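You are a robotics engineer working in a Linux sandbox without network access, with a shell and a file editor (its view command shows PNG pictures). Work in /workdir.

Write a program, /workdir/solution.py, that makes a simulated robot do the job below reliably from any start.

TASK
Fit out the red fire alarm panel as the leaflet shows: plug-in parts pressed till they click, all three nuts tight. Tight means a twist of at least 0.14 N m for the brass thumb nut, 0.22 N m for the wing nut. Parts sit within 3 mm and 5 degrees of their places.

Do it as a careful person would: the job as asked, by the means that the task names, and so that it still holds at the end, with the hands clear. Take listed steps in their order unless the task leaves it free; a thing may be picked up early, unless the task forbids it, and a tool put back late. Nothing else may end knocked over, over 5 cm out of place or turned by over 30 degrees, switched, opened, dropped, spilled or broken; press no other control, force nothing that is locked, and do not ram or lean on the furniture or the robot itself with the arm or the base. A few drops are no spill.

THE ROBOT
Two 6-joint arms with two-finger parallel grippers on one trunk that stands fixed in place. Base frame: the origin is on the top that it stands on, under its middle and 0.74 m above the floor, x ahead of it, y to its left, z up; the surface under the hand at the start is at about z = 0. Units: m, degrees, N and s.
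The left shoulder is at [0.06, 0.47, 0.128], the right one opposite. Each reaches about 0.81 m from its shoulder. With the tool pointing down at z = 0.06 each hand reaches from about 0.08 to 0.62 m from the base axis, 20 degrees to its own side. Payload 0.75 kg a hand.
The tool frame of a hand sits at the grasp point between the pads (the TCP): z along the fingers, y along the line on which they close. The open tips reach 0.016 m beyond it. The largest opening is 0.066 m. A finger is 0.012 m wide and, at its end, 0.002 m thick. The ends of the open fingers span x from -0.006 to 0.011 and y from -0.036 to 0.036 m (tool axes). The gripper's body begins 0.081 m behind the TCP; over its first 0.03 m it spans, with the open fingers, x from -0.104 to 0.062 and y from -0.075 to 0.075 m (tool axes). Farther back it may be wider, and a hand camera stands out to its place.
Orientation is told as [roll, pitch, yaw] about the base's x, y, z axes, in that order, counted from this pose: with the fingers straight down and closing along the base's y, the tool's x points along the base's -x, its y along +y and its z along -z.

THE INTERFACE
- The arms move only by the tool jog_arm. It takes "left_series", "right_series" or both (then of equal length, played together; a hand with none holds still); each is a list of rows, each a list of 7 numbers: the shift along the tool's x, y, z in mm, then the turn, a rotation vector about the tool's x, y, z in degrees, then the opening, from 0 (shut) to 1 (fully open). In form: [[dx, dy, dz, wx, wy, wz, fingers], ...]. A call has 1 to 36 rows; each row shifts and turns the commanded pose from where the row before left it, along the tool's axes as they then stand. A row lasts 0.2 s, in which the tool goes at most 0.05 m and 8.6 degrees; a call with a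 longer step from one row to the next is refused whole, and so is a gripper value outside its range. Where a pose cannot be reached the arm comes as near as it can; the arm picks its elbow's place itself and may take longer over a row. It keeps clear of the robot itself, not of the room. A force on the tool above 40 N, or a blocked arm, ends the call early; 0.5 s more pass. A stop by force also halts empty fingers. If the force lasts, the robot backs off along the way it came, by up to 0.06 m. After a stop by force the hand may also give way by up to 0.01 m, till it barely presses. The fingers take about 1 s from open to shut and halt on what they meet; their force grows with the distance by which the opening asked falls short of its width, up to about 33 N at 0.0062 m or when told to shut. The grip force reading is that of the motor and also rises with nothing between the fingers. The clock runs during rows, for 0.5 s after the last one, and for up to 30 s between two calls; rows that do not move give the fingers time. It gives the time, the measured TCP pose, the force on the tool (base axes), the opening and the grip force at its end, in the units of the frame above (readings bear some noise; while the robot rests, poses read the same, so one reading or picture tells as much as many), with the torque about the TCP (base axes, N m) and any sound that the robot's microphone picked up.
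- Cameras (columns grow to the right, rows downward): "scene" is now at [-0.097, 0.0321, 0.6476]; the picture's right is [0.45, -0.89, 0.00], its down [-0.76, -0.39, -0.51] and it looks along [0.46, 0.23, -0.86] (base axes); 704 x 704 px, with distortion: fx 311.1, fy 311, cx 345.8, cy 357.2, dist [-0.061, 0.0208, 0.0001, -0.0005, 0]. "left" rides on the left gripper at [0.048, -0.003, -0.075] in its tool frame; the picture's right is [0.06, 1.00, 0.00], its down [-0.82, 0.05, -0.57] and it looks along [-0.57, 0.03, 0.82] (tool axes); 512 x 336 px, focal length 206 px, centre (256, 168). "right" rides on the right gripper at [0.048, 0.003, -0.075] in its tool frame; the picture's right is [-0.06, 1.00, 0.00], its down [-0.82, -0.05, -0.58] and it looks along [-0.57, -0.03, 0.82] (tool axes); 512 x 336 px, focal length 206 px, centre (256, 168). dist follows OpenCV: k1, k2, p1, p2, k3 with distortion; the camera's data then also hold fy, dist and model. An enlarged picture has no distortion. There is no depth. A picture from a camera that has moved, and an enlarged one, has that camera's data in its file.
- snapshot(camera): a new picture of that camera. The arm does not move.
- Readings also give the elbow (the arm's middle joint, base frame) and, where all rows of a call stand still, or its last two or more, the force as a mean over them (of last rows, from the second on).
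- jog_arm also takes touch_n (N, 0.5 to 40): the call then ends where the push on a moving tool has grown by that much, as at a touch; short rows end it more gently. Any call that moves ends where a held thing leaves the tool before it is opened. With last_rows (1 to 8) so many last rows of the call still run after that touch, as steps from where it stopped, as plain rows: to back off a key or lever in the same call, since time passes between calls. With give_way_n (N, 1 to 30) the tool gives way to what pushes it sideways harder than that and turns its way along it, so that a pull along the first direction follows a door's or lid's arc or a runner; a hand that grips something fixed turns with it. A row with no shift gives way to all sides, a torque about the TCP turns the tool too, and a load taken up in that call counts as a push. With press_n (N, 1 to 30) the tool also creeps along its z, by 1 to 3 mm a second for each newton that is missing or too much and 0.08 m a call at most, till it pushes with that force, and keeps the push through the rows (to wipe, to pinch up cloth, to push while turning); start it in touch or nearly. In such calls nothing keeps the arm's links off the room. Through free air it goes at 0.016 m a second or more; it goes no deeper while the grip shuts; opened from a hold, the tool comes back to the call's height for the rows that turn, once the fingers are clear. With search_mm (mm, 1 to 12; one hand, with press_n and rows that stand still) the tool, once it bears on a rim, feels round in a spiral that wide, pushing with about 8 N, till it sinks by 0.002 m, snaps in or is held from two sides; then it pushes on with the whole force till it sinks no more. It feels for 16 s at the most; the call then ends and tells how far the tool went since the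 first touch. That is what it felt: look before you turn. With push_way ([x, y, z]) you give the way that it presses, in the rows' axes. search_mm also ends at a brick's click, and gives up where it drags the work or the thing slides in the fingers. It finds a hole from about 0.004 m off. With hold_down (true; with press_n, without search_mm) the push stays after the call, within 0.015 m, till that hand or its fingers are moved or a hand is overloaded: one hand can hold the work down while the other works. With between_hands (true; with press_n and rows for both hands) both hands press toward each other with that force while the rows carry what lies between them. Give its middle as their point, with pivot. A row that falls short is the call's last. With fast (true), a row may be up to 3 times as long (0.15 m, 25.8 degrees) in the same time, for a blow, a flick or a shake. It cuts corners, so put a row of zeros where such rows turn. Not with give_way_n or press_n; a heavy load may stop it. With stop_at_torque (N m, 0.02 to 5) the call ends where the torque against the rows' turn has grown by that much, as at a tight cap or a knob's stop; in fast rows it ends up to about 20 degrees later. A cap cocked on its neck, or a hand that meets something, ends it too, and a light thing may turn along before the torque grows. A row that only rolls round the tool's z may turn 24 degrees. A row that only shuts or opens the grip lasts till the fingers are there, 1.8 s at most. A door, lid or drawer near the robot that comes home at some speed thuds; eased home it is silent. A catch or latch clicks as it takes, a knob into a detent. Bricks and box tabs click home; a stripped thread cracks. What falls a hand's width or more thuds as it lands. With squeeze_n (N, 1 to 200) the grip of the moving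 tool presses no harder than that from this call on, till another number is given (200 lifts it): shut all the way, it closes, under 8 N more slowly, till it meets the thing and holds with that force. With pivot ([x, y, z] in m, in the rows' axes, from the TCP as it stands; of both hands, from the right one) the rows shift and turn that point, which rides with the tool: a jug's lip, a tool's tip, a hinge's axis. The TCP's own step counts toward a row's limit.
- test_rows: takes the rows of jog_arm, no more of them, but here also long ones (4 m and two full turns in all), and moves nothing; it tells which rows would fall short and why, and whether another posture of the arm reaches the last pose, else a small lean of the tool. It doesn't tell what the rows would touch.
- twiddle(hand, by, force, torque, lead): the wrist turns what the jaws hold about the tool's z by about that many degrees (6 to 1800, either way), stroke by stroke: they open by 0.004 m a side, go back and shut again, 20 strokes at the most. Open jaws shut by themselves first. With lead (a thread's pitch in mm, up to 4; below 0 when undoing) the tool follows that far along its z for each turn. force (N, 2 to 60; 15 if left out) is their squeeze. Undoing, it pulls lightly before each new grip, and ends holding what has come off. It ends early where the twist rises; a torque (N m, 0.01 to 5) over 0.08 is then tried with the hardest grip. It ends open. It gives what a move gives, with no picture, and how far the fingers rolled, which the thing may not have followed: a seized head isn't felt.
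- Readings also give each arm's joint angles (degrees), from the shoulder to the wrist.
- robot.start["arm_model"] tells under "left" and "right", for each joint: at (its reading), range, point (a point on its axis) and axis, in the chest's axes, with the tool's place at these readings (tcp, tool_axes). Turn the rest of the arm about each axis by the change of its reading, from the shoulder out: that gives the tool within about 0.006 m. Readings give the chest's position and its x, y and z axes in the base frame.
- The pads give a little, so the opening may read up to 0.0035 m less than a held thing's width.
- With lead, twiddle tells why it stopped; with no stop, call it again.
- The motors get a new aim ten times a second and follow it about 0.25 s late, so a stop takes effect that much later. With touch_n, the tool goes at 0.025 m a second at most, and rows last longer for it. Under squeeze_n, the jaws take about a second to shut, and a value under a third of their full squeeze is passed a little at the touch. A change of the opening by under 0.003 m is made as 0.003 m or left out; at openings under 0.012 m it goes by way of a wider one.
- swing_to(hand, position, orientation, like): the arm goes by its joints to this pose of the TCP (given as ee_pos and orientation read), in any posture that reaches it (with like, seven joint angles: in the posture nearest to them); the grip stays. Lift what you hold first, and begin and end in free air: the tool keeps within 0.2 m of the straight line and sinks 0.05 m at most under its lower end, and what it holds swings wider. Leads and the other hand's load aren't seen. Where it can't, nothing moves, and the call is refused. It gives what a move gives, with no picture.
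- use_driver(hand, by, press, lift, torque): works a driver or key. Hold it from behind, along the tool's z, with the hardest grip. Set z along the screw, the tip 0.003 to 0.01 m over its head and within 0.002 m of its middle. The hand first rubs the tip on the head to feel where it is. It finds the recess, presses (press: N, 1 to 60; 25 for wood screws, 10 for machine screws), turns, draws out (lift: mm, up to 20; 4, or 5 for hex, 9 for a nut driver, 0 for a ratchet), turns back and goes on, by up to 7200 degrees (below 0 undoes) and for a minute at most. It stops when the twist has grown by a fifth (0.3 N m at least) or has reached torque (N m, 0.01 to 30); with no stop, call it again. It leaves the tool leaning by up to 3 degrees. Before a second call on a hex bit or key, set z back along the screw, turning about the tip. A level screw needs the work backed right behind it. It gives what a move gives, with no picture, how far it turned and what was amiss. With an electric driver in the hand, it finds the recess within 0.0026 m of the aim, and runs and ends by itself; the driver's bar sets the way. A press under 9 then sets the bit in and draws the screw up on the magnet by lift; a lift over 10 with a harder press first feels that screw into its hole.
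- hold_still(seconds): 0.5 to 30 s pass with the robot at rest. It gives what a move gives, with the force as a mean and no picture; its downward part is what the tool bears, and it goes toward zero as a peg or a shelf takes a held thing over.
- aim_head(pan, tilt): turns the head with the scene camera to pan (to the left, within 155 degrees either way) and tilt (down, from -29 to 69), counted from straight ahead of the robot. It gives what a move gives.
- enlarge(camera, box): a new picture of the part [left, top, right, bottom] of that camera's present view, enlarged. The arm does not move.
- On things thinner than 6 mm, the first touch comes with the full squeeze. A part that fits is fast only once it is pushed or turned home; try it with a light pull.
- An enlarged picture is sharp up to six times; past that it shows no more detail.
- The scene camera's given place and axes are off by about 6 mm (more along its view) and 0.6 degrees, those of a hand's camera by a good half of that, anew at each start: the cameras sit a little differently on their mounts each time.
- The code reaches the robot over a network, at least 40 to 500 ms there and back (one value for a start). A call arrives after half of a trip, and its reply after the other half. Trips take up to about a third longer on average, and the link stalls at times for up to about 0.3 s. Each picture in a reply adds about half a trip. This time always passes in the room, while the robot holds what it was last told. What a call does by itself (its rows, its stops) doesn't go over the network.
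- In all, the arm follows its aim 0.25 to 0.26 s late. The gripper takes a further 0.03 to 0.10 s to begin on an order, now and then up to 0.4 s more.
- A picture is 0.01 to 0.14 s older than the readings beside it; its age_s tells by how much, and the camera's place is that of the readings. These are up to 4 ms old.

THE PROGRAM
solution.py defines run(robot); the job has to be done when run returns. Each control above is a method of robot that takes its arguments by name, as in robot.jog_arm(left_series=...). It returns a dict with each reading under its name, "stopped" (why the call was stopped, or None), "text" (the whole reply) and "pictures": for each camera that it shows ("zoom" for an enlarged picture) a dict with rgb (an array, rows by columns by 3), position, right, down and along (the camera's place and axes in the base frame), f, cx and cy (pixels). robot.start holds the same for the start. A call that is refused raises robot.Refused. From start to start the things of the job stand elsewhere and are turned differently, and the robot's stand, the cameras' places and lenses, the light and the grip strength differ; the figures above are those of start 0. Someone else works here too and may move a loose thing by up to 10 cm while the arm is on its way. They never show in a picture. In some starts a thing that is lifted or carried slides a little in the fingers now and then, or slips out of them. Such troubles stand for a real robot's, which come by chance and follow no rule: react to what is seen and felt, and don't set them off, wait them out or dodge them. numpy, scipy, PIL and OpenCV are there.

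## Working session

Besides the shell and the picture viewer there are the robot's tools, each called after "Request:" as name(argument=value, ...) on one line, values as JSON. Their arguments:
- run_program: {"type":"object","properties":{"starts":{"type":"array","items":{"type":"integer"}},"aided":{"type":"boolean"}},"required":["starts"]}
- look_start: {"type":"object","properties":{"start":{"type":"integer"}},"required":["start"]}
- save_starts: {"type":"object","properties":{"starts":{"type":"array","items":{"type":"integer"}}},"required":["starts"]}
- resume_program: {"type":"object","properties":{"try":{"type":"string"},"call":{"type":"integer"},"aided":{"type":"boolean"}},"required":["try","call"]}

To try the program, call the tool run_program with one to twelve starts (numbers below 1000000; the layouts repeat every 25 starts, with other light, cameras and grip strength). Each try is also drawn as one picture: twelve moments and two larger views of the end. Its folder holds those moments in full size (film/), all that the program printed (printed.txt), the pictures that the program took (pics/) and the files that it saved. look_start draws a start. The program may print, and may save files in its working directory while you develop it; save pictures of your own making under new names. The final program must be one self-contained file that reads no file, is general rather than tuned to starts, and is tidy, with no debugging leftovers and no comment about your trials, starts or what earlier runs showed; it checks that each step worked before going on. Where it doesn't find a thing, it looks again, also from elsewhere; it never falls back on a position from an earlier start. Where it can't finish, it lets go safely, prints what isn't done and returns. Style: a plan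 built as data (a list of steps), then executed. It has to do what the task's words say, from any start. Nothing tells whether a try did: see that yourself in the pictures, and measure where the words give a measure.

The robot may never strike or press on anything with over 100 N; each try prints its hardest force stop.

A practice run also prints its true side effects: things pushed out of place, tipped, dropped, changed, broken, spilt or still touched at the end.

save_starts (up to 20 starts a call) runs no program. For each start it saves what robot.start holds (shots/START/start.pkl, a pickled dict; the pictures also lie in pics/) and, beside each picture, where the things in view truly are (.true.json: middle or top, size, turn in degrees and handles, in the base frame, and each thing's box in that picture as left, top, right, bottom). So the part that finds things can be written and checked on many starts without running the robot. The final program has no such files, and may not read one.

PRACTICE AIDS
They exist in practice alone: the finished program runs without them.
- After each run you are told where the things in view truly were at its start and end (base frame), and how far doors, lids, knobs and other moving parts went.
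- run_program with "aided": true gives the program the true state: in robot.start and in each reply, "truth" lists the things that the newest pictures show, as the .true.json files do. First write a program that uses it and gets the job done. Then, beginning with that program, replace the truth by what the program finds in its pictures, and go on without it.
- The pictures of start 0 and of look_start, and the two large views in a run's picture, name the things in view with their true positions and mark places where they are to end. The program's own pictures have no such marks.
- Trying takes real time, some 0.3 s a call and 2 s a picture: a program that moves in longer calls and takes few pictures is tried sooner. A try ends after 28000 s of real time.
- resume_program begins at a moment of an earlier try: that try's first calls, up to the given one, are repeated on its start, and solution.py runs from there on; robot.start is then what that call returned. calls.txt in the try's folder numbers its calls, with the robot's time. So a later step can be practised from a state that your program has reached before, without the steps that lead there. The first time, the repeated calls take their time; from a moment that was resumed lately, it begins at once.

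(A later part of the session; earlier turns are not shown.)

```bash
cd /workdir; cat src/j_planning.py
```

```text
# ---------------------------------------------------------------------------
# Planning: which hand takes a thing how, and where it is set down for a new grasp if one will not do.
# ---------------------------------------------------------------------------

ROOM_BLOCKS = blocks(np.eye(4), spans([(-500, 1000, -1500, 1500, -100, 0), (735, 1000, -1500, 1500, 0, 1000),
                                       span(-30, 0, 140, 100, 60, 700)]))
EASY_LOW, EASY_HIGH = np.array([[-170, -100, 29, -125, 15, -168], [170, 68.5, 148, 125, 120, 168]]) * DEG
EASE = np.array([10, 6, 30, 70, 20, 25]) * DEG
UNEASE = np.array([1, 1, 3, 2, 1, 1])
MOST_TILT = 50 * DEG
HOVER = 0.04
SPARE_OPENING = 7
COST_OF_SETTING_DOWN, COST_OF_STANDING_A_CARD, COST_OF_PUTTING_BACK = 3.0, 5.0, 15.0
WIDE_BERTH, COST_OF_SHORTFALL = 0.03, 0.12 / MM
FOLDS = np.array([(-5, 100, 0, 85), (-33, 105, 0, 108)]) * DEG    # the middle joints of an arm that is drawn in
DETOURS = np.array([(-45, -20, 70, -40, 40, -160), (45, 25, 110, 40, 100, 160)]) * DEG
HAND_CORNERS = np.array([(0, 33, -20, 1000), (0, -33, -20, 1000), (-108, 0, -110, 1000)]) * MM
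EYE = (0.048, 0, -0.075)    # about where a hand's camera is in the tool's frame


def obstacles(things):
    """A thing that is out of sight counts where it was last seen."""
    lost = [blocks(t.last_seen, t.kind.hull) for t in things if t.T is None and t.last_seen is not None]
    return np.vstack([ROOM_BLOCKS, ROBOT_BLOCKS, *(thing.blocks for thing in placed(things)), *lost])


def opening_for(width):
    """How far the fingers open, in millimetres, to take or leave something so wide."""
    return min(max(width + SPARE_OPENING, 13), FULL_OPENING / MM)


def tilts(tools):
    return np.arccos(np.clip(-tools[..., 2, 2], -1, 1))


def ways_to_set_down(thing, askew):
    """Upright, or as it lies; one that cannot be stood up in one move may go on another face.

    A wing nut rights itself from a lean, and lies still only on its wings' ends."""
    kind, now = thing.kind, levelled(thing.T)
    lying = bool(now[2, 2] < 0.5)
    if kind is WING_NUT:
        return [UPRIGHT, turn(x=34 * DEG), ON_WINGS] + [thing.T] * (lying and askew)
    roundabout = lying and (now[2, 2] < -0.5 or all(abs(now[2, axis]) > 0.5 for axis, _, _ in kind.grips if axis < 2) and kind.turns < 3)
    return [UPRIGHT] + [now] * lying + [rest for rest in kind.rests if abs(rest[2, 2]) < 0.5 and roundabout]


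def posture_cost(q):
    room = np.nan_to_num(np.minimum(q - EASY_LOW, EASY_HIGH - q), nan=-1)
    return np.where((room > 0).all(-1), np.maximum(1 - room / EASE, 0) ** 2 @ UNEASE, np.inf)


def gap_to_base(arm, tools):
    """About how much nearer to its own base an arm would let its hand come."""
    points = tools[..., :3, :] @ HAND_CORNERS.T - np.r_[arm.shoulder[:2, 3], 0.02][:, None]
    return np.linalg.norm(points, axis=-2).min(-1) - 0.146


def pose_cost(arm, tools):
    """How ill these poses suit an arm; those near which it has come to grief count as worse."""
    gap = gap_to_base(arm, tools)
    cost = posture_cost(joint_angles(arm.shoulder, tools)) + np.where(gap > -0.012, 3 * np.maximum(1 - gap / 0.022, 0) ** 2, np.inf)
    return cost + sum(2.0 * (np.abs(tools - tool)[..., :3, :] * (1, 1, 1, 10) < 0.35).all((-1, -2)) for tool in arm.shunned)


def reach_cost(arm, tools):
    return pose_cost(arm, tools) + pose_cost(arm, raised(tools, HOVER)) + (tilts(tools) / MOST_TILT) ** 2


def crowding_cost(tools, widths, fixed, least=0.5 * MM, rises=(0, 0.015, HOVER)):
    """How near the hand comes to other things on its way down to these poses; what lies beneath it counts less."""
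    beneath = (fixed[:, 3:5].min(1) > 0.045) & (fixed[:, 2] + fixed[:, 5] < 0.02)
    gap, lowest = np.zeros((2, len(tools)))
    for width in np.unique(widths):
        boxes, these = hand_boxes(width, opening_for(width)), widths == width
        gap[these] = np.min([clearance(blocks(raised(tools[these], z), boxes), fixed[~beneath]) for z in rises], 0)
        lowest[these] = clearance(blocks(tools[these], boxes), fixed[beneath])
    free, gap = (gap > least) & (lowest > least - 0.5 * MM), np.minimum(gap, lowest + 3 * MM)
    return np.where(free, 2.5 * np.maximum(1 - gap / (5 * MM), 0) ** 2 + 0.5 * (1 - gap / FAR_ENOUGH), np.inf)


@functools.lru_cache(maxsize=None)
def grasps_of(kind):
    """The tool's poses in a thing's own frame, the widths gripped there, and the cost of each grasp.

    A card is best held so that the hand's camera sees its face, and nothing by a width that the fingers barely span."""
    rows, depths = [], {WING_NUT: (7, 4), CARD: (2.5, 1, -0.5, -2)}.get(kind, (2.5, 1, -0.5))
    for axis, width, spots in kind.grips:
        flips = (1, -1) if kind.turns == 1 or axis == 2 else (1,)
        for spot, angle, flip, depth in itertools.product(spots, range(0, 360, 15), flips, depths):
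            y = flip * np.eye(3)[axis]
            z = rotation(y * angle * DEG) @ np.eye(3)[axis - 1]
            tool = pose(np.multiply(spot, MM), np.c_[np.cross(y, z), y, z])
            tool = tool @ shift(-PAD_MIDDLE, 0, depth * MM - TIP)
            edge_on = max(1 - abs(unit(apply(tool, EYE) - kind.middle)[0]) / 0.38, 0) if kind is CARD else 0
            tight = opening_for(width) < width + SPARE_OPENING
            rows.append((tool, width, 0.15 * (4 - depth) + 1.5 * norm(spot[:2]) * MM / kind.size.max() + 5 * edge_on + 6 * tight))
    tools, widths, costs = map(np.array, zip(*rows))
    own = blocks(np.eye(4), kind.hull)
    free = np.array([clearance(blocks(tool[None], hand_boxes(w + 1, opening_for(w))), own)[0] > 0 for tool, w in zip(tools, widths)])
    return tools[free], widths[free], costs[free]


def clear_spots(things, kind):
    """Spots where a thing can be set down, within reach of both hands and of each."""
    grid = np.array(list(itertools.product(np.arange(0.08, 0.5, 0.02), np.arange(-0.4, 0.41, 0.02), [0])))
    whole_case = [blocks(t.T, spans([span(0, 0, 300, 220, 0, 30)])) for t in placed(things) if t.kind is CASE]
    radius, fixed = norm(kind.size[:2]) / 2 + 4 * MM, np.vstack([obstacles(things), *whole_case])
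    grid[:, 2] = [ground_at(things, point) for point in grid]
    probes = np.array([pose(point) for point in grid])
    rim = np.array(circle(0, 0, 2 * radius, 0, 8))
    level = [point[2] < 8 * MM and all(abs(ground_at(things, point + p) - point[2]) < MM for p in rim) for point in grid]
    cost = np.where(level, 0.0, np.inf)
    for weight, spare, low in ((np.inf, 0, 2), (2, 15, 8), (1, 35, 15), (0.5, 80, 45)):
        side = 2 * (radius / MM + spare)
        cost += np.where(clearance(blocks(probes, spans([span(0, 0, side, side, low, 150)])), fixed) > 0, 0, weight)
    spots = []
    for wish in ((0.17, 0), (0.2, 0), (0.22, 0.15), (0.22, -0.15)):
        best = np.argmin(cost + np.linalg.norm((grid[:, :2] - wish) * (5, 20), axis=1))
        spots += [grid[best]] * bool(np.isfinite(cost[best]))
        cost[np.linalg.norm(grid - grid[best], axis=1) < 0.05] = np.inf
    return spots


class Route:
    """The cheapest chain of grasps that takes a thing from where it is to its seat or, with no seat, out of the way.

    With askew, it may begin with a grasp that is not square to the thing's faces and serves only to fetch it."""

    def __init__(self, arms, things, thing, seat=None, tilt_cost=0, askew=False):
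        self.arms, self.thing, self.kind = arms, thing, thing.kind
        self.others = [t for t in things if t is not thing]
        self.fixed = obstacles(self.others)
        self.tools, self.widths, self.own_cost = grasps_of(self.kind)
        self.skewed = np.zeros(len(self.tools), bool)
        lying = shift(z=max(0, ground_at(self.others, thing.middle) - apply(thing.T, self.kind.corners)[:, 2].min())) @ thing.T
        if self.kind is WING_NUT and lying[2, 2] < 0.5:
            self.add_grounded_grasps(lying)
        if thing.holder:
            self.add_grasps(inverse(thing.grasp)[None], [thing.width], [0], thing.askew)
        elif askew:
            self.add_skewed_grasps(lying)
        self.held = np.arange(len(self.tools)) < bool(thing.holder)
        self.least_gaps = np.where(self.held, -1.5 * MM, 0.5 * MM)
        self.seat, self.stations, self.station_costs = seat, [], np.zeros((0, len(arms), len(self.tools)))
        self.seat_costs = np.full((len(arms), len(self.tools)), np.inf)
        if thing.holder:
            self.first_costs = self.seat_costs.copy()
            self.first_costs[arms.index(thing.holder), 0] = 0
        else:
            self.first_costs, variants = self.site_costs(lying, as_found=True)
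        if seat is not None:
            self.seat_costs = self.site_costs(seat)[0] + self.unsteadiness() + tilt_cost * (tilts(self.tools) / (45 * DEG)) ** 2
        self.solve()
        if self.cost > COST_OF_SETTING_DOWN + 1 + self.first_costs.min():
            self.add_stations()
        self.works = bool(np.isfinite(self.cost))
        self.arm, self.width, self.askew = arms[self.first[0]], self.widths[self.first[1]], self.skewed[self.first[1]]
        if not thing.holder:
            self.grasp = inverse(self.kind.likenesses[variants[self.first]] @ self.tools[self.first[1]])

    def add_grasps(self, tools, widths, costs, skewed):
        self.tools, self.widths, self.own_cost = np.vstack([tools, self.tools]), np.r_[widths, self.widths], np.r_[costs, self.own_cost]
        self.skewed = np.r_[np.full(len(tools), skewed), self.skewed]

    def add_skewed_grasps(self, T):
        """Adds grasps from every side that a hand can reach, with the fingertips clear of the ground."""
        angles = list(itertools.product(range(0, 360, 10), range(-48, 49, 8), (-24, -12, -6, 0, 6, 12, 24)))
        axes, corners = Rotation.from_euler("ZYX", angles, degrees=True).as_matrix() @ TOOL_DOWN, apply(T, self.kind.corners)
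        for axis, _, spots in self.kind.grips:
            skews = np.arccos(np.minimum(np.abs(axes[:, :, 1] @ T[:3, axis]), 1)) * (self.kind.turns < 3 or axis == 2)
            for spot in apply(T, np.multiply(spots, MM)):
                tools = np.array([pose(spot, R) for R in axes]) @ shift(-PAD_MIDDLE, 0, 2.5 * MM - TIP)
                widths = 2 * np.ceil(np.abs(axes[:, :, 1] @ (corners - spot).T).max(1) / MM)
                slope, heel = np.abs(axes[:, 2, 1]) * (widths / 2 + 5.5) * MM, np.abs(axes[:, 2, 0]) * 5.5 * MM
                tips = np.maximum(spot[2] - 2 * MM, corners[:, 2].min() + slope + heel + 1.5 * MM)
                tools[:, 2, 3] += tips - (spot[2] - 2 * MM)
                keep = (skews < 40 * DEG) & (widths < 58) & (tilts(tools) < MOST_TILT) & (tips + slope - heel < corners[:, 2].max() - 3 * MM)
                keep[keep] = np.isfinite(np.min([reach_cost(arm, tools[keep]) for arm in self.arms], 0))
                self.add_grasps(inverse(T) @ tools[keep], widths[keep], 2 + (skews[keep] / (15 * DEG)) ** 2, True)

    def add_grounded_grasps(self, T):
        """Adds grasps that take a lying wing nut however it has rolled, with a fingertip down on the ground."""
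        across, ground, middle = unit(T[:3, 0] * (1, 1, 0.7)), apply(T, self.kind.corners)[:, 2].min(), apply(T, (0, 0, 0.011))
        for y, pitch in itertools.product((across, -across), np.arange(-48, 49, 8) * DEG):
            down = unit(y * y[2] - UP)
            z = rotation(y * pitch) @ down
            tool = pose(axes=np.c_[np.cross(y, z), y, z])
            toe = apply(tool, (PAD_MIDDLE + np.clip(-20 * tool[2, 0], -5.7, 6) * MM, 0, TIP))
            tool[:3, 3] = middle + down * (ground + (1.1 + 24.5 * abs(y[2])) * MM - middle[2]) / down[2] - toe
            self.add_grasps((inverse(T) @ tool)[None], [35.5], [0.8 + abs(y[2]) * (4 + 30 * pitch ** 2)], False)

    def unsteadiness(self):
        """How readily the thing swivels in each grasp when it meets its seat."""
        off_middle = np.linalg.norm((self.tools @ (PAD_MIDDLE, 0, TIP, 1))[:, :2], axis=1)
        return np.where(self.skewed, np.inf, (off_middle / 0.04) ** 4 + 8 * (self.kind is WING_NUT) * (self.widths > 30))

    def turning_cost(self, T):
        """A thing that is held askew cannot be turned over."""
        return np.where(self.skewed & (T[2, :3] @ self.thing.T[2, :3] < 0.8), np.inf, 0)

    def site_costs(self, T, as_found=False):
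        """The cost of each grasp for each arm at a pose of the thing, and which of its likenesses that is for."""
        tools = (T @ self.kind.likenesses)[:, None] @ self.tools
        costs = np.full((len(self.arms), *tools.shape[:2]), np.inf)
        upright = tilts(tools) < (MOST_TILT if T[2, 3] < 0.07 else 80 * DEG) + 8 * DEG * self.held
        for cost, arm in zip(costs, self.arms):
            cost[upright] = reach_cost(arm, tools[upright])
            if as_found:
                cost[upright] += 0.15 * np.nan_to_num(np.abs(joint_angles(arm.shoulder, tools[upright]) - arm.joints)).max(1)
        usable = np.isfinite(costs).any(0)
        grasp = np.nonzero(usable)[1]
        costs[:, usable] += crowding_cost(tools[usable], self.widths[grasp], self.fixed, self.least_gaps[grasp])
        return costs.min(1) + self.own_cost + self.turning_cost(T), costs.argmin(1)

    def add_stations(self):
        """Adds places to set the thing down; those that the route uses are then weighed with the things round them."""
        kind, tables, weighed, spots = self.kind, [], set(), clear_spots(self.others, self.kind)
        for rest in ways_to_set_down(self.thing, bool(self.skewed.any())):
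            lying = kind.resting(rest, 0, 0, 0)
            tools = (lying @ kind.likenesses)[:, None] @ self.tools
            variant, grasp = np.nonzero(tilts(tools) < MOST_TILT + 8 * DEG * self.held)
            low = crowding_cost(tools[variant, grasp], self.widths[grasp], ROOM_BLOCKS[:1], self.least_gaps[grasp], (0,))
            low += COST_OF_STANDING_A_CARD / 2 * (kind is CARD and lying[2, 2] > 0.5)
            variant, grasp, low = (a[np.isfinite(low)] for a in (variant, grasp, low))
            for spot, yaw in itertools.product(spots, range(0, 360 // (kind.turns if rest is UPRIGHT else 1), 30)):
                place = pose(spot) @ turn(z=yaw * DEG)
                table = np.full(self.seat_costs.shape, np.inf)
                for row, arm in zip(table, self.arms):
                    np.minimum.at(row, grasp, reach_cost(arm, place @ tools[variant, grasp]) + low)
                self.stations.append(place @ lying)
                tables.append(table + self.own_cost + self.turning_cost(lying))
        if self.thing.holder and self.seat is None:
            weighed.add(len(tables))
            self.stations.append(self.as_taken())
            tables.append(self.first_costs + COST_OF_PUTTING_BACK)
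        self.station_costs = np.array(tables).reshape(-1, *self.seat_costs.shape)
        for _ in range(40):
            unweighed = set(self.solve()) - weighed
            if not unweighed:
                break
            for i in unweighed:
                self.station_costs[i] = np.maximum(self.station_costs[i], self.site_costs(self.stations[i])[0])
            weighed |= unweighed

    def as_taken(self):
        """The held thing's pose with the hand back where it took it up."""
        T = self.thing.T @ inverse(self.thing.gripped) @ self.thing.grasp
        before, now = (apply(at, self.kind.corners)[:, 2].min() for at in (self.thing.T, T))
        return shift(z=max(before - now, 0)) @ T

    def solve(self):
        """Works back from the seat; gives the numbers of the stations on the best route."""
        holding, levels = self.seat_costs, []
        for _ in range(0 if not self.stations else 1 if self.seat is None else 2):
            onward = (self.station_costs + (0 if self.seat is None else holding)).reshape(len(self.stations), -1)
            via = self.station_costs + (onward.min(1) + COST_OF_SETTING_DOWN)[:, None, None]
            levels.append((np.where(via.min(0) < self.seat_costs, via.argmin(0), -1), onward.argmin(1)))
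            holding = np.minimum(self.seat_costs, via.min(0))
        total = self.first_costs + holding
        self.cost, self.first = total.min(), np.unravel_index(total.argmin(), total.shape)
        state, used = self.first, []
        for choice, onward in reversed(levels):
            if choice[state] < 0:
                break
            used.append(choice[state])
            state = np.unravel_index(onward[used[-1]], total.shape)
        self.station = self.stations[used[0]] if used else None
        return used

    def next_pose(self):
        """Where the held thing goes next, turned as suits the hand best."""
        T = self.seat if self.station is None else self.station
        return T @ self.kind.likenesses[self.site_costs(T)[1][self.first]]


class Wrench:
    """The arm that turns a nut on its stud from above, and the first and last angles of its wrist."""

    def __init__(self, arms, others, nut):
        self.nut, (self.width, height, inset) = nut, (15, 3.2, 1.5) if nut.kind is WING_NUT else (20, 7.2, 0.7)
        self.grasp, self.sweep = pose((0, 0, height * MM + TIP), TOOL_DOWN) @ shift(-inset * MM), round(nut.kind.size[0] / MM)
        choices, angles = [], np.linspace(EASY_LOW[5], EASY_HIGH[5], 23) * 0.98
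        for arm in arms:
            q = joint_angles(arm.shoulder, nut.T @ self.grasp)
            ease = reach_cost(arm, nut.T @ self.grasp @ turn(z=-q[5])) if np.isfinite(q).all() else np.inf
            if np.isfinite(ease):
                tools = np.array([nut.T @ self.grasp @ turn(z=a - q[5]) for a in angles])
                free = np.isfinite(crowding_cost(tools, np.full(len(tools), self.sweep), obstacles(others), MM, (0,)))
                runs = [[a for a, _ in run] for clear, run in itertools.groupby(zip(angles, free), lambda p: p[1]) if clear]
                choices += [(ease - 0.2 * len(run), arm, run[0], run[-1]) for run in runs if run[-1] - run[0] > 2.2 * math.pi / nut.kind.turns]
        if not choices:
            raise Trouble(f"the {nut.kind.name} cannot be turned")
        _, self.arm, self.first, self.last = min(choices, key=lambda c: c[0])

    def start(self):
        """The tool's pose at which the next stroke begins."""
        wrist = joint_angles(self.arm.shoulder, self.nut.T @ self.grasp)[5]
        begin = self.first + (wrist - self.first) % (2 * math.pi / self.nut.kind.turns)
        return self.nut.T @ turn(z=wrist - begin) @ self.grasp


def fingertip_on(arms, others, thing):
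    """The arm with which shut fingers can bear on the middle of a seated thing's top, and its tool in the thing's frame."""
    top = thing.T @ shift(z=thing.kind.size[2])
    tools = np.array([top @ turn(z=yaw * DEG) @ turn(y=pitch * DEG) @ pose(axes=TOOL_DOWN) @ shift(-PAD_MIDDLE, 0, -TIP)
                      for yaw in range(0, 360, 15) for pitch in (0, -10, 10, -20, 20, -30, 30)])
    costs = np.array([reach_cost(arm, tools) for arm in arms]) + 10 * tilts(tools) ** 2
    costs += crowding_cost(tools, np.zeros(len(tools), int), obstacles(others))
    if not np.isfinite(costs.min()):
        raise Trouble(f"the {thing.kind.name} cannot be pressed")
    arm, tool = np.unravel_index(costs.argmin(), costs.shape)
    return arms[arm], inverse(thing.T) @ tools[tool]


def overlook(arm, point, things):
    """A pose of the tool from which its camera sees the bench round a point from above, or None."""
    tools = np.array([pose(point) @ turn(z=yaw * DEG) @ turn(y=pitch * DEG) @ pose(axes=TOOL_DOWN) @ shift(z=-0.19)
                      for yaw in range(0, 360, 15) for pitch in (-30, -15, 0, 15, 30)])
    cost = pose_cost(arm, tools) + 2 * tilts(tools) + np.abs(tools[:, 0, 1])
    cost[clearance(blocks(tools, hand_boxes(0, 66) + np.r_[0, 0, 0, [0.015] * 3]), obstacles(things)) < 6 * MM] = np.inf
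    return tools[cost.argmin()] if np.isfinite(cost.min()) else None


def outlooks(arm, case):
    """Many different joints at which a hand, high over the bench, has the case in view; from afar if it must be."""
    for slant, farthest in ((45, 400), (65, 480), (75, 600), (80, 750)):
        tools, low, high = [], (-180, -35, -40, -50, -30, 220), (180, slant, 40, 50, 30, farthest)
        for yaw, pitch, roll, x, y, away in np.random.default_rng(0).uniform(low, high, (4000, 6)):
            R = turn(z=yaw * DEG) @ turn(y=pitch * DEG) @ turn(x=roll * DEG) @ pose(axes=TOOL_DOWN)
            tools.append(pose(apply(case, np.array([x, y, 20]) * MM)) @ R @ pose(-arm.mount[:3, 3] - away * MM * np.array([-0.28, 0, 0.96])))
        tools = np.array(tools)
        tools = tools[pose_cost(arm, tools) < 1]
        hands = blocks(tools, hand_boxes(0, 66))
        low, high = (hands[..., :3] - extents(hands)).min(1), (hands[..., :3] + extents(hands)).max(1)
        tools = tools[(low[:, 2] > 0.125) & (low[:, 0] > 0.08) & (high[:, 0] < 0.5)]
        if len(tools) > 30:
            break
    return list(joint_angles(arm.shoulder, tools[:150]))


def viewpoint(arm, thing, others, near):
    """A pose of the tool, not far from some joints, from which its camera sees a thing's telling faces aslant, or None."""
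    tools = []
    for yaw, pitch, slant, away in itertools.product(range(0, 360, 15), (-45, -25, 0, 25), (18, 38), (0.15, 0.2)):
        R = turn(z=yaw * DEG) @ turn(y=pitch * DEG) @ pose(axes=TOOL_DOWN)
        sight = np.array([-math.sin(slant * DEG), 0, math.cos(slant * DEG)])
        tools.append(pose(thing.middle) @ R @ pose(-arm.mount[:3, 3] - (away + thing.kind.size.max() / 3) * sight))
    tools = np.array(tools)
    eyes, q = (tools @ arm.mount)[:, :3, 3], joint_angles(arm.shoulder, tools)
    sights = unit(thing.middle - eyes)
    faces = thing.T[:3, :1] if thing.kind is CARD else thing.T[:3, thing.kind.turns:3] if thing.kind.marked and thing.kind.turns < 3 else UP[:, None]
    telling = np.abs(sights @ faces).min(1)
    cost = pose_cost(arm, tools) + 0.3 * np.nan_to_num(np.abs(q - near)).max(1) + 8 * np.linalg.norm(eyes - thing.middle, axis=1)
    cost += 8 * np.maximum(0.55 - telling, 0) + 3 * np.abs(sights[:, 2] + 0.8)
    roomy = hand_boxes(0, 66) + np.r_[0, 0, 0, [0.01] * 3]
    order = np.argsort(cost)[:np.isfinite(cost).sum()]
    order = order[clearance(blocks(tools[order], roomy), obstacles([thing, *others])) > 6 * MM][:15]
    spots = apply(thing.T, thing.kind.middle + 0.35 * thing.kind.size * list(itertools.product((-1, 0, 1), repeat=3)))
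    for i in order:
        view = View(arm.lens, tools[i] @ arm.mount)
        cost[i] += 6 * np.mean(view.cast(view.pixels(spots), bodies_near(others, thing.middle))[0] < view.depth(spots))
    return tools[order[cost[order].argmin()]] if len(order) else None


def peephole(arm, tool, load, point, fixed):
    """A pose of the tool beside a given one, from which its camera sees a point past the fingers and what they hold."""
    offsets = np.array([spot for away in (20, 30, 40) for spot in circle(0, 0, 2 * away * MM, 0, 12)])
    tools, own = np.array([pose(offset) @ tool for offset in offsets]), carried_blocks(arm, arm.jaws, load)
    cost = pose_cost(arm, tools) + 30 * np.linalg.norm(offsets, axis=1)
    cost[clearance(np.array([moved(own, T) for T in tools]), fixed) < 6 * MM] = np.inf
    spots = point + np.array([(0, 0, 0), *circle(0, 0, 0.01, 0, 8), *circle(0, 0, 0.02, 0, 8)])
    for i, T in enumerate(tools):
        view = View(arm.lens, T @ arm.mount)
        pixels = view.pixels(spots)
        hidden = view.cast(pixels, [(load.shape, T @ load.grasp), (finger_screen(round(arm.opening / MM)), T)])[1] >= 0
        cost[i] += 10 * np.mean(hidden | ~view.inside(pixels, 15)) + 2 * norm(unit(point - view.T[:3, 3])[:2])
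    return tools[cost.argmin()] if np.isfinite(cost.min()) else tool


def carried_blocks(arm, jaws, load):
    """The room that a hand needs, with what it holds, while its fingers go to an opening."""
    own = blocks(np.eye(4), hand_boxes(*sorted(round(width / MM) for width in (jaws, arm.opening))))
    return own if load is None else np.vstack([own, blocks(load.grasp, load.kind.hull)])


def moved(own, T):
    return np.c_[apply(T, own[:, :3]), own[:, 3:6], (T[:3, :3] @ own[:, 6:].reshape(-1, 3, 3)).reshape(-1, 9)]


def headroom(arm, T, own, fixed):
    """The least rise over a pose at which the hand has room all round."""
    rises = np.arange(0, 0.125, 0.008)
    tools = np.array([shift(z=z) @ T for z in rises])
    within_reach = np.logical_and.accumulate(np.isfinite(posture_cost(joint_angles(arm.shoulder, tools))) | (rises == 0))
    gap = clearance(np.array([moved(own, tool) for tool in tools[within_reach]]), fixed)
    return rises[np.argmax(np.minimum(gap, 11 * MM) - 0.04 * rises[within_reach])]


def travel_path(arm, goal, own, fixed):
    """Joints that take the hand clear of everything to the goal; the farther from both ends, the wider the berth it keeps."""
    def room(joints):
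        tools = np.array([tool_pose(arm.shoulder, q) for q in joints])
        return tools[:, :3, 3], np.minimum(clearance(np.array([moved(own, T) for T in tools]), fixed, WIDE_BERTH), gap_to_base(arm, tools) - 0.01)

    def ways_out(q):
        T = tool_pose(arm.shoulder, q)
        lowest, inward = corners_of(moved(own, T))[..., 2].min(), (arm.shoulder[:3, 3] - T[:3, 3]) * (1, 1, 0)
        easier = unit(inward) * np.sign(norm(inward) - 0.3)
        poses = [pose(back * easier + max(height - lowest, 0.01) * UP) @ T for height in (0.07, 0.12, 0.17) for back in (0, 0.03, 0.08)]
        above = [p for p in joint_angles(arm.shoulder, np.array(poses)) if np.isfinite(posture_cost(p))]
        above.append(q + np.array([0, -1, 0, 0, 1, 0]) * max(0.12 - lowest, 0.02) / 0.5)
        onward = [(p, np.r_[p[0], fold, p[5]]) for p in above for fold in FOLDS]
        onward += [(p, p * (0.75, 1, 1, 1, 1, 1)) for p in [q, *above[::3]] if abs(q[0]) > 50 * DEG]
        return [[q], *([q, p] for p in above), *([q, p, r] if p is not q else [q, r] for p, r in onward)]

    @functools.lru_cache(maxsize=None)
    def shortfall(a, b):
        places, gaps_along = room(np.linspace(a, b, 2 + int(np.abs(np.subtract(b, a) * (20, 20, 15, 8, 8, 5)).max())))
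        wanted = np.minimum((end_gaps + 0.2 * np.linalg.norm(places[:, None] - ends, axis=2)).min(1), WIDE_BERTH)
        return np.inf if (gaps_along < np.minimum(wanted, 9 * MM) - 5 * MM).any() else max((wanted - gaps_along).max() - MM, 0)

    def length(stops):
        return sum(0.15 + np.abs((b - a) * (1.5, 3, 2, 1, 1, 1)).max() for a, b in itertools.pairwise(stops))

    def ways():
        outs, backs = ways_out(arm.joints), ways_out(goal)
        yield from sorted(((out, back) for out in outs for back in backs), key=lambda way: length(way[0] + way[1][::-1]))
        for via in np.random.default_rng().uniform(*DETOURS, (150, 6)):
            via[0] += (arm.joints[0] + goal[0]) / 2
            yield from ((out + [via], back) for out in outs[:4] for back in backs[:4] if best is None)

    (ends, end_gaps), best, least = room([arm.joints, goal]), None, np.inf
    for out, back in ways():
        stops = out + back[::-1]
        legs = [*itertools.pairwise(out), *itertools.pairwise(back), (out[-1], back[-1])]
        costs = (length(stops) + COST_OF_SHORTFALL * shortfall(tuple(a), tuple(b)) for a, b in legs)
        if length(stops) < least and len(costs := list(itertools.takewhile(lambda cost: cost < least, costs))) == len(legs):
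            best, least = stops, max(costs)
    if best is None:
        raise Trouble(f"no clear way for the {arm.side} arm")
    return [q for a, b in itertools.pairwise(best) for q in [*arm.sweep(b, a), b]]
```

```bash
cd /workdir; sed -n 352,392p src/k_job.py; cat dev/replay.py dev/x30.py dev/ed.py; grep -n "^CASE\b\|^CASE =" -A12 src/c_models.py | head -60; grep -n "class Kind" -A48 src/c_models.py
```

```text
                thing.T, thing.fitted, thing.examined = fit.T, False, False
            raise Trouble(f"the {thing.kind.name} is not in its seat")
        thing.T = upright(fit.T)

    # Handling ----------------------------------------------------------------

    def pick(self, thing, route):
        """Takes a thing up, unless it turns out to lie otherwise than planned."""
        arm, planned = route.arm, thing.T

        def goal(rise=0.0):
            return raised(thing.T @ inverse(route.grasp), rise)

        def has_changed():
            change = difference(thing.T @ pose(thing.kind.middle), planned @ pose(thing.kind.middle))
            turned = change[3:] * (1, 1, thing.kind.turns < 3 or lean(planned) > 0.5)
            return not thing.examined or norm(change[:3]) > 6 * MM or norm(turned) > 7 * DEG

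        self.travel(arm, goal(HOVER), opening_for(route.width) * MM)
        views = [self.sight(arm, thing)]
        thing.T = thing.T @ self.tell_way_up(thing, views[0], thing.T)
        if has_changed():
            return
        tips = apply(goal(), [(x * MM, y * arm.jaws / 2, TIP) for x in (-1, 10) for y in (-1, 1)])[:, 2].min()
        bottom, top = np.percentile(apply(thing.T, thing.kind.corners)[:, 2] - tips, (0, 100))
        above = min(top + 3 * MM, HOVER - 5 * MM)
        arm.slide(goal(above + 3 * MM))
        self.sight(arm, thing, views)
        if has_changed():
            return
        arm.shunned.append(goal())
        self.reach_round(arm, thing, route.width, goal(), above)
        if (thing.kind is CARD and bottom > -1.6 * MM) or (thing.kind is WING_NUT and lean(thing.T) > 0.5):
            arm.touch_down(2 * MM - min(bottom, 0))
            arm.relax()
        self.close_on(arm, thing, route.width, 30 if route.askew else 5)
        miss = difference(inverse(arm.tool) @ thing.T, route.grasp) * (1, route.askew, 1, 0, 1, 0)
        thing.holder, thing.gripped, thing.grasp, thing.failures = arm, route.grasp, nudged(route.grasp, miss), 0
        thing.askew, thing.width = route.askew, round(arm.opening / MM) + 2 if route.askew else route.width
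        arm.slide(shift(z=HOVER) @ arm.tool, stride=0.015, learn=False)
        self.look_at_held(arm, thing)
exec(open('/workdir/dev/show.py').read().split("if __name__")[0])
FITS=[];_refine=refine
def refine(*a,**k): FITS.append(_refine(*a,**k));return FITS[-1]
U=np.r_[[1000]*3,[1/DEG]*3]
class FakeArm:
    def __init__(s,p): s.p=p;s.side=p['side'];s.tool=p['tool'];s.opening=p['opening']
    def look(s,*a,**k): return view_of(s.p)
    def holds(s,*a): return True
def job_at(p,key='before'):
    J=Job.__new__(Job);J.things=[];A=FakeArm(p)
    for n,T,h,g,f in p[key]:
        t=Thing(KINDS[n]);t.T,t.holder,t.grasp,t.fitted=T,(A if h else None),g,f;t.width=(p['opening'] or 0)/MM+1;t.gripped=g;t.votes=np.zeros(4) if h or f else None;J.things.append(t)
    J.case,J.board=J.of_kind(CASE)[0],J.of_kind(BOARD)[0];FITS.clear();J.stale=False
    return J,A
def central(J,p):
    v=view_of(p);return min([t for t in placed(J.things) if not t.fitted and t.kind not in(MAT,REST)],key=lambda t:norm(v.pixels(t.middle)-v.centre))
def out(ims,n=2):
    ims=ims+[0*ims[0]]*(-len(ims)%n);cv2.imwrite('/workdir/tmp/a.jpg',np.vstack([np.hstack(ims[i:i+n]) for i in range(0,len(ims),n)])[...,::-1],[1,90])
class PlanArm:
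    def __init__(s,side,y): s.side=side;s.shunned=[];s.shoulder=shift(.06,y,.128);s.joints=joint_angles(s.shoulder,pose((.24,y*1.06,.3),TOOL_DOWN))
def plan_job(run,i):
    p=load(run)[i];J,_=job_at(p,'after' if 'after' in p else 'before');J.arms=[PlanArm('left',.47),PlanArm('right',-.47)];J.shunned=[]
    for t in J.things:
        t.examined=True
        if t.holder: t.holder=J.arms[t.holder.side=='right']
    return J
def desc(r): return f"{r.thing.kind.name} {r.arm.side[0]} {'askew ' if r.askew else ''}w={r.width} tilt={tilts(r.thing.T@inverse(r.grasp))/DEG:.0f} c={r.cost:.1f} "+('seat' if r.station is None else f'station zz={r.station[2,2]:.1f}')

MOST_MISHAPS=6
LOOKOUTS=LOOKOUTS[:1]
STEPS={k:([0,1,2,15] if k%2 else [0,16,17,18,19]) for k in range(200,240)}
def tweak(J,k):
    rng=np.random.default_rng(k);done=set();enter=J.enter
    J.tighten=lambda *a:None
    def dropping(thing,step,turned):
        key=id(thing) if thing.kind is THUMB_NUT else thing.kind
        if thing.kind is BOARD or key in done: return enter(thing,step,turned)
        done.add(key);arm=thing.holder;over=rng.random()<0.35
        for _ in range(60):
            T=shift(z=step.depth*MM+rng.uniform(.015,.04))@J.seat(step)@turned
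            if not over:
                p=apply(J.case.T,(rng.uniform(-.14,.14),rng.uniform(-.1,.1),rng.uniform(.06,.11)))
                T=pose(p,turn(z=rng.uniform(-.6,.6))@T)
            goal=T@inverse(thing.grasp)
            if np.isfinite(pose_cost(arm,goal[None]))[0] and clearance(moved(carried_blocks(arm,arm.opening,thing),goal)[None],obstacles(J.things))[0]>(.002 if over else .02): break
        J.travel(arm,goal)
        tr('DROP',thing.kind.name,'over seat' if over else 'on the way',apply(inverse(J.case.T),T[:3,3])*1000)
        arm.grip(min(arm.opening+.006,.066))
        raise Trouble('let fall')
    J.enter=dropping
def sub(f,a,b):
    f='/workdir/'+(f if '/' in f else __import__('glob').glob('src/'+f+'_*.py',root_dir='/workdir')[0]);s=open(f).read();assert s.count(a)==1,(f,a,s.count(a));open(f,'w').write(s.replace(a,b))
def between(f,a,b,new):
    """replaces from a up to (not including) b"""
    f='/workdir/'+(f if '/' in f else __import__('glob').glob('src/'+f+'_*.py',root_dir='/workdir')[0]);s=open(f).read();assert s.count(a)==1,(f,a,s.count(a));i=s.index(a);j=s.index(b,i+1) if b else len(s);open(f,'w').write(s[:i]+new+s[j:])
215:CASE, BOARD, MAT, REST, LEAFLET, NEIGHBOUR = case_kind(), board_kind(), mat_kind(), rest_kind(), leaflet_kind(), neighbour_kind()
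216-STUD_END = Shape(stud_end(24), 1.2)
217-THUMB_NUT, WING_NUT, DISPLAY, SUPPLY, STRAP = thumb_nut_kind(), wing_nut_kind(), display_kind(), supply_kind(), strap_kind()
218-ORANGE_PLUG = plug_kind("orange", ORANGE, (-0.12, 0.58, 0.64, 0.3))
219-BLUE_PLUG = plug_kind("blue", BLUE, (-0.17, -0.38, -0.5, 0.3))
220-YELLOW_PLUG = plug_kind("yellow", YELLOW, (0.07, 0.18, 0.97, 0.25))
221-WHITE_PLUG = plug_kind("white", WHITE, (0.48, 0.03, 0.03, 0.15))
222-CARD_BLUE = (35, 70, 135)
223-CARD = Kind("card", box(0, 0, 4.3, 44, 0, 40, CARD_BLUE, 0.7) + box(0, 0, 6, 18, 19, 33, BLACK)
224-            + box(0, 0, 4.4, 38, 0.7, 7.6, (150, 120, 40)),
225-            (-0.6, -0.33, -0.42, 0.5), [span(0, 0, 4.2, 44, 0, 40)], 2, (UPRIGHT, ON_SIDE),
226-            ((0, 4, ((0, 0, 26), *((0, y, z) for y in (-15, 15) for z in (12, 31)))), (1, 44, ((0, 0, 18), (0, 0, 30)))), dye=CARD_BLUE)
227-RELAY = Kind("relay", box(0, 0, 15.3, 20, 0, 24, GREY, 0.8), (0.1, -0.03, -0.04, 0.18), None, 2, (ON_SIDE, ON_FRONT, UPRIGHT),
29:class Kind:
30-    """What all things of one sort share.
31-
32-    tint: brightness, red less green and green less blue, against the bench's, and how much the first may vary.
33-    hull: the boxes that it fills. turns: how many times it looks alike in a full turn about its z.
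34-    rests: the ways it may lie, the usual one first. grips: (axis, width, spots) by which it may be held.
35-    marks: solids that tell the faces of a plain block apart. close: its solids for close views, if they differ."""
36-
37-    def __init__(self, name, solids, tint, hull=None, turns=1, rests=(UPRIGHT,), grips=(), marks=(), close=(), spacing=1.5, dye=None):
38-        self.name, self.tint, self.turns, self.rests, self.grips = name, np.array(tint), turns, rests, grips
39-        self.shape, self.marked = Shape(solids, spacing, dye), bool(marks)
40-        self.close = Shape([*(close or solids), *marks], spacing) if marks or close else self.shape
41-        self.middle, self.size = self.shape.middle, self.shape.size
42-        self.hull = np.r_[self.middle, self.size / 2][None] if hull is None else spans(hull)
43-        self.likenesses = np.array([turn(z=2 * math.pi * i / turns) for i in range(turns)])
44-        self.corners = np.vstack([solid.corners for solid in solids])
45-
46-    def resting(self, axes, x, y, ground):
47-        """The pose with these axes whose middle is over a spot, and whose lowest corner is on the ground."""
48-        R = axes[:3, :3]
49-        return pose(np.r_[(x, y) - (R @ self.middle)[:2], ground - (self.corners @ R[2]).min()], R)
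50-
51-
52-def finger_solids(opening, margin=0.0):
53-    solids = []
54-    for side in (-1, 1):
55-        def section(z, back, front, thick):
56-            inner = opening / 2 + 0.1 + (16 - z) * 0.095
57-            corners = ((back - margin, -margin), (front + margin, -margin),
58-                       (front + margin, thick + margin), (back - margin, thick + margin))
59-            return [(x, side * (inner + y), z) for x, y in corners]
60-        tip, knee = section(16 + margin, -1, 9.1, 1.7), section(-34, -18.3, 19, 18.85)
61-        solids.append(Solid(tip, knee, BLACK, rims=(True, False), sides=(0, 2)))
62-        if margin:
63-            solids += [Solid(knee, section(-48, -22, 31, 22), BLACK),
64-                       Solid(section(-48, -22, 31, 22), section(-62, -24, 31, 22), BLACK)]
65-    return solids
66-
67-
68-@functools.lru_cache(maxsize=None)
69-def finger_screen(opening):
70-    return Shape(finger_solids(opening, 1.0), 50)
71-
72-
73-def stud_end(corners):
74-    """The part of the tall stud that stands out over the batteries."""
75-    return (rod(*TALL_STUD, 6, 68, 82.8, STEEL, corners=corners, rims=(False, False))
76-            + rod(*TALL_STUD, 6, 82.8, 84, STEEL, tip=4.1, corners=corners, sides=False))
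77-
```

```bash
cd /workdir; grep -n "def case_kind" -A42 src/c_models.py; grep -n "def look" -A22 src/f_arm.py | head -70; cat src/l_plan.py; grep -n "def strap_kind" -A22 src/c_models.py
```

```text
79:def case_kind():
80-    rim, faint_rim = (collar(0, 0, 300, 220, 1, 29.8, 3, RED, bevel=1.2, sides=sides) for sides in ((1, 2), False))
81-    solids = box(0, 0, 296, 216, 0, 6, PINK, **UNLINED)
82-    hull = [span(0, 0, 300, 220, 0, 6), span(*TALL_STUD, 6, 6, 6, 84), span(113, -60, 27, 39.5, 6, 42),
83-            *(span(x, 0, 3, 220, 0, 30) for x in (-148.5, 148.5)), *(span(0, y, 300, 3, 0, 30) for y in (-108.5, 108.5)),
84-            span(-32, -62, 213, 32, 6, 16), span(118, 52, 46, 88, 6, 16)]
85-    for x, y in itertools.product((-55, 15), (13, 73)):
86-        solids += rod(x, y, 8.2, 6, 16.2, (STEEL, WHITE), corners=16, **TOP_RIM)
87-    for places, top, tip, taper in ((STUDS, 27.1, 3.3, 1), (PINS, 24.3, 2.4, 4)):
88-        for x, y in places:
89-            solids += rod(x, y, 11.2, 6, 16.2, ((90, 25, 10), BRASS), corners=6, start=30 * DEG, **TOP_RIM)
90-            solids += rod(x, y, 4.8, 16.2, top - taper, STEEL, corners=12, rims=(False, False))
91-            solids += rod(x, y, 4.8, top - taper, top, (STEEL, WHITE), tip=tip, corners=12, **TOP_RIM)
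92-            hull.append(span(x, y, 5, 5, 6, top))
93-    solids += rod(*TALL_STUD, 5.4, 6, 68, RED, corners=16, **UNLINED) + stud_end(10)
94-    for x in (-87, 23):
95-        solids += collar(x, -62, 102.9, 31.9, 6, 16, 2.8, (BLACK, SLATE))
96-    solids += collar(118, 52, 46.1, 88.1, 6, 15.9, 3.5, ((140, 65, 62), (170, 170, 170)), lead=1.7, sides=(1, 2))
97-    solids += box(113, -60, 27.2, 39.5, 6, 36.1, (BLACK, SLATE)) + collar(113, -60, 26.4, 38.8, 36.1, 42.1, 2, (BLACK, SLATE))
98-    return Kind("case", rim + solids, (-0.35, 0.81, 0.04, 0.3), hull, close=faint_rim + solids, spacing=2.5)
99-
100-
101-def board_kind():
102-    solids = box(0, 0, 210, 99.8, 0, 2, ((40, 100, 55), (70, 125, 85)), sides=False)
103-    hull = [span(0, 0, 210, 100, 0, 2), span(0, 0, 30, 20, 2, 28), span(60, -32, 27, 27, 2, 7)]
104-    for x, y in STUDS + PINS:
105-        solids += rod(x + 20, y - 43, 6.4, 1.9, 2.02, (50, 50, 50), corners=12, **TOP_RIM)
106-    sockets = [(x, 36, 28.8, 17.8, 10, 2.15, colour, 0.9) for x, colour in zip((-57, -19, 19, 57), (ORANGE, BLUE, YELLOW, WHITE))]
107-    sockets += [(x, -8, 9.8, 49.8, 12, 2.7, WHITE, 1.45) for x in (-76, -42)]
108-    sockets += [(x, 2, 19.65, 24.65, 8, 2.1, ((45, 45, 47), (95, 95, 98)), 1) for x in (42, 74)]
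109-    sockets += [(x, -36, 28.6, 14.6, 9, 2, (BLACK, SLATE), 1) for x in (-12, 24)]
110-    for x, y, length, width, top, wall, colour, lead in sockets:
111-        solids += collar(x, y, length, width, 2, top, wall, colour, lead)
112-        hull.append(span(x, y, length, width, 2, top))
113-    solids += ring(60, -32, 27, 2, 7.2, 2.2, WHITE, 1)
114-    for i in range(-3, 4):
115-        solids += box(i * 28 / 6, 0, 2, 20, 2, 28, ((15, 15, 15), (50, 50, 52)))
116-    solids += box(0, 0, 29.8, 19.8, 2, 5, (15, 15, 15), **UNLINED)
117-    return Kind("circuit board", solids, (-0.5, -0.42, 0.27, 0.4), hull, spacing=2.0,
118-                grips=((0, 30, ((0, 0, 14),)), (1, 20, ((0, 0, 14),))))
119-
120-
121-def mat_kind():
265:    def look(self, point=None, radius=None, screens=()):
266-        """A picture from the hand's camera: the whole view, or so far round a point."""
267-        if point is None:
268-            picture = self.listen(self.robot.snapshot(camera=self.side))["pictures"][self.side]
269-        else:
270-            wide = View(self.lens, self.camera(self.reading))
271-            box = zoom_box(wide.pixels(point), wide.f * radius / wide.depth(point), wide.width, wide.height)
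272-            picture = self.listen(self.robot.enlarge(camera=self.side, box=box))["pictures"]["zoom"]
273-        lens = camera_pose(picture)
274-        if self.lens_to_read is None:
275-            self.lens_to_read = inverse(lens) @ self.read
276-        self.set_read(lens @ self.lens_to_read)
277-        fingers = finger_screen(round(self.opening / MM))
278-        view = View(picture, self.camera(self.reading), [(fingers, self.tool), *screens])
279-        view.reading = self.reading
280-        return view
281-
282-
# ---------------------------------------------------------------------------
# The plan, as the leaflet shows it. Places are millimetres in the frame of the case or the board.
# ---------------------------------------------------------------------------

class Step(collections.namedtuple("Step", "kind base place depth clicks twist tilt_cost", defaults=(False, 0, 5))):
    """depth: how far the part sinks into its seat. twist: what makes a nut tight. tilt_cost: how much a slanted grasp harms."""

    @property
    def entered(self):
        """The greatest height over its seat at which a part is surely in."""
        return self.depth - 1.4 if self.clicks or self.twist else 2.6

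    @property
    def on_tall_stud(self):
        return self.base is CASE and self.place[:2] == TALL_STUD


PLAN = [
    Step(BOARD, CASE, (-20, 43, 16), 11, tilt_cost=2),
    *(Step(THUMB_NUT, BOARD, (x + 20, y - 43, 2), 9, twist=0.14, tilt_cost=1) for x, y in STUDS),
    *(Step(plug, BOARD, (x, 36, 2), 8, clicks=True)
      for plug, x in ((ORANGE_PLUG, -57), (BLUE_PLUG, -19), (YELLOW_PLUG, 19), (WHITE_PLUG, 57))),
    *(Step(CARD, BOARD, (x, -8, 2), 10, clicks=True) for x in (-76, -42)),
    *(Step(RELAY, BOARD, (x, 2, 2), 6, clicks=True) for x in (42, 74)),
    Step(BUZZER, BOARD, (60, -32, 2), 5.2, clicks=True),
    *(Step(FUSE, BOARD, (x, -36, 2), 7, clicks=True) for x in (-12, 24)),
    Step(DISPLAY, CASE, (113, -60, 36), 6, clicks=True),
    Step(SUPPLY, CASE, (118, 52, 6), 10),
    *(Step(BATTERY, CASE, (x, -62, 6), 10, tilt_cost=1) for x in (-87, 23)),
    Step(STRAP, CASE, (*TALL_STUD, 59), 16, tilt_cost=1),
    Step(WING_NUT, CASE, (*TALL_STUD, 71), 13, twist=0.22, tilt_cost=0),
]


def run(robot):
    job, left = Job(robot), list(PLAN)
    if job.persist(job.prepare):
        while left and job.persist(functools.partial(job.advance, left[0])):
            left.pop(0)
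    job.persist(job.withdraw)
    print("Not done: " + ", ".join(step.kind.name for step in left) + "." if left else "The panel is fitted out.")
208:def strap_kind():
209-    solids = box(0, 0, 140, 33.2, 9, 12, YELLOW, 0.4) + rod(0, 0, 7.4, 11, 12.05, (40, 35, 15), corners=12, **TOP_RIM)
210-    solids += box(0, -15.1, 140, 3, 0, 9, YELLOW, 0.4) + box(0, 15.1, 140, 3, 0, 9, YELLOW, 0.4)
211-    return Kind("strap", solids, (-0.04, 0.17, 0.94, 0.3), turns=2, rests=(UPRIGHT, ON_FRONT, ON_HEAD, ON_SIDE), spacing=2.0,
212-                grips=((1, 33, [(x, 0, 6) for x in (-55, -28, 0, 28, 55)]), (2, 12, [(x, 11, 6) for x in (-60, -30, 0, 30, 60)])))
213-
214-
215-CASE, BOARD, MAT, REST, LEAFLET, NEIGHBOUR = case_kind(), board_kind(), mat_kind(), rest_kind(), leaflet_kind(), neighbour_kind()
216-STUD_END = Shape(stud_end(24), 1.2)
217-THUMB_NUT, WING_NUT, DISPLAY, SUPPLY, STRAP = thumb_nut_kind(), wing_nut_kind(), display_kind(), supply_kind(), strap_kind()
218-ORANGE_PLUG = plug_kind("orange", ORANGE, (-0.12, 0.58, 0.64, 0.3))
219-BLUE_PLUG = plug_kind("blue", BLUE, (-0.17, -0.38, -0.5, 0.3))
220-YELLOW_PLUG = plug_kind("yellow", YELLOW, (0.07, 0.18, 0.97, 0.25))
221-WHITE_PLUG = plug_kind("white", WHITE, (0.48, 0.03, 0.03, 0.15))
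222-CARD_BLUE = (35, 70, 135)
223-CARD = Kind("card", box(0, 0, 4.3, 44, 0, 40, CARD_BLUE, 0.7) + box(0, 0, 6, 18, 19, 33, BLACK)
224-            + box(0, 0, 4.4, 38, 0.7, 7.6, (150, 120, 40)),
225-            (-0.6, -0.33, -0.42, 0.5), [span(0, 0, 4.2, 44, 0, 40)], 2, (UPRIGHT, ON_SIDE),
226-            ((0, 4, ((0, 0, 26), *((0, y, z) for y in (-15, 15) for z in (12, 31)))), (1, 44, ((0, 0, 18), (0, 0, 30)))), dye=CARD_BLUE)
227-RELAY = Kind("relay", box(0, 0, 15.3, 20, 0, 24, GREY, 0.8), (0.1, -0.03, -0.04, 0.18), None, 2, (ON_SIDE, ON_FRONT, UPRIGHT),
228-             ((1, 20, ((0, 0, 6), (0, 0, 12), (0, 0, 16))), (0, 15, ((0, 0, 7), (0, 0, 15))), (2, 24, ((0, 0, 12),))),
229-             box(0, 0, 8.1, 12.2, 23, 24.05, (200, 195, 180), **TOP_RIM))
230-FUSE = Kind("fuse", box(0, 0, 24, 10, 0, 20, (190, 45, 40), 0.8), (-0.27, 0.97, 0.05, 0.35), None, 2, (ON_FRONT, UPRIGHT, ON_SIDE),
```

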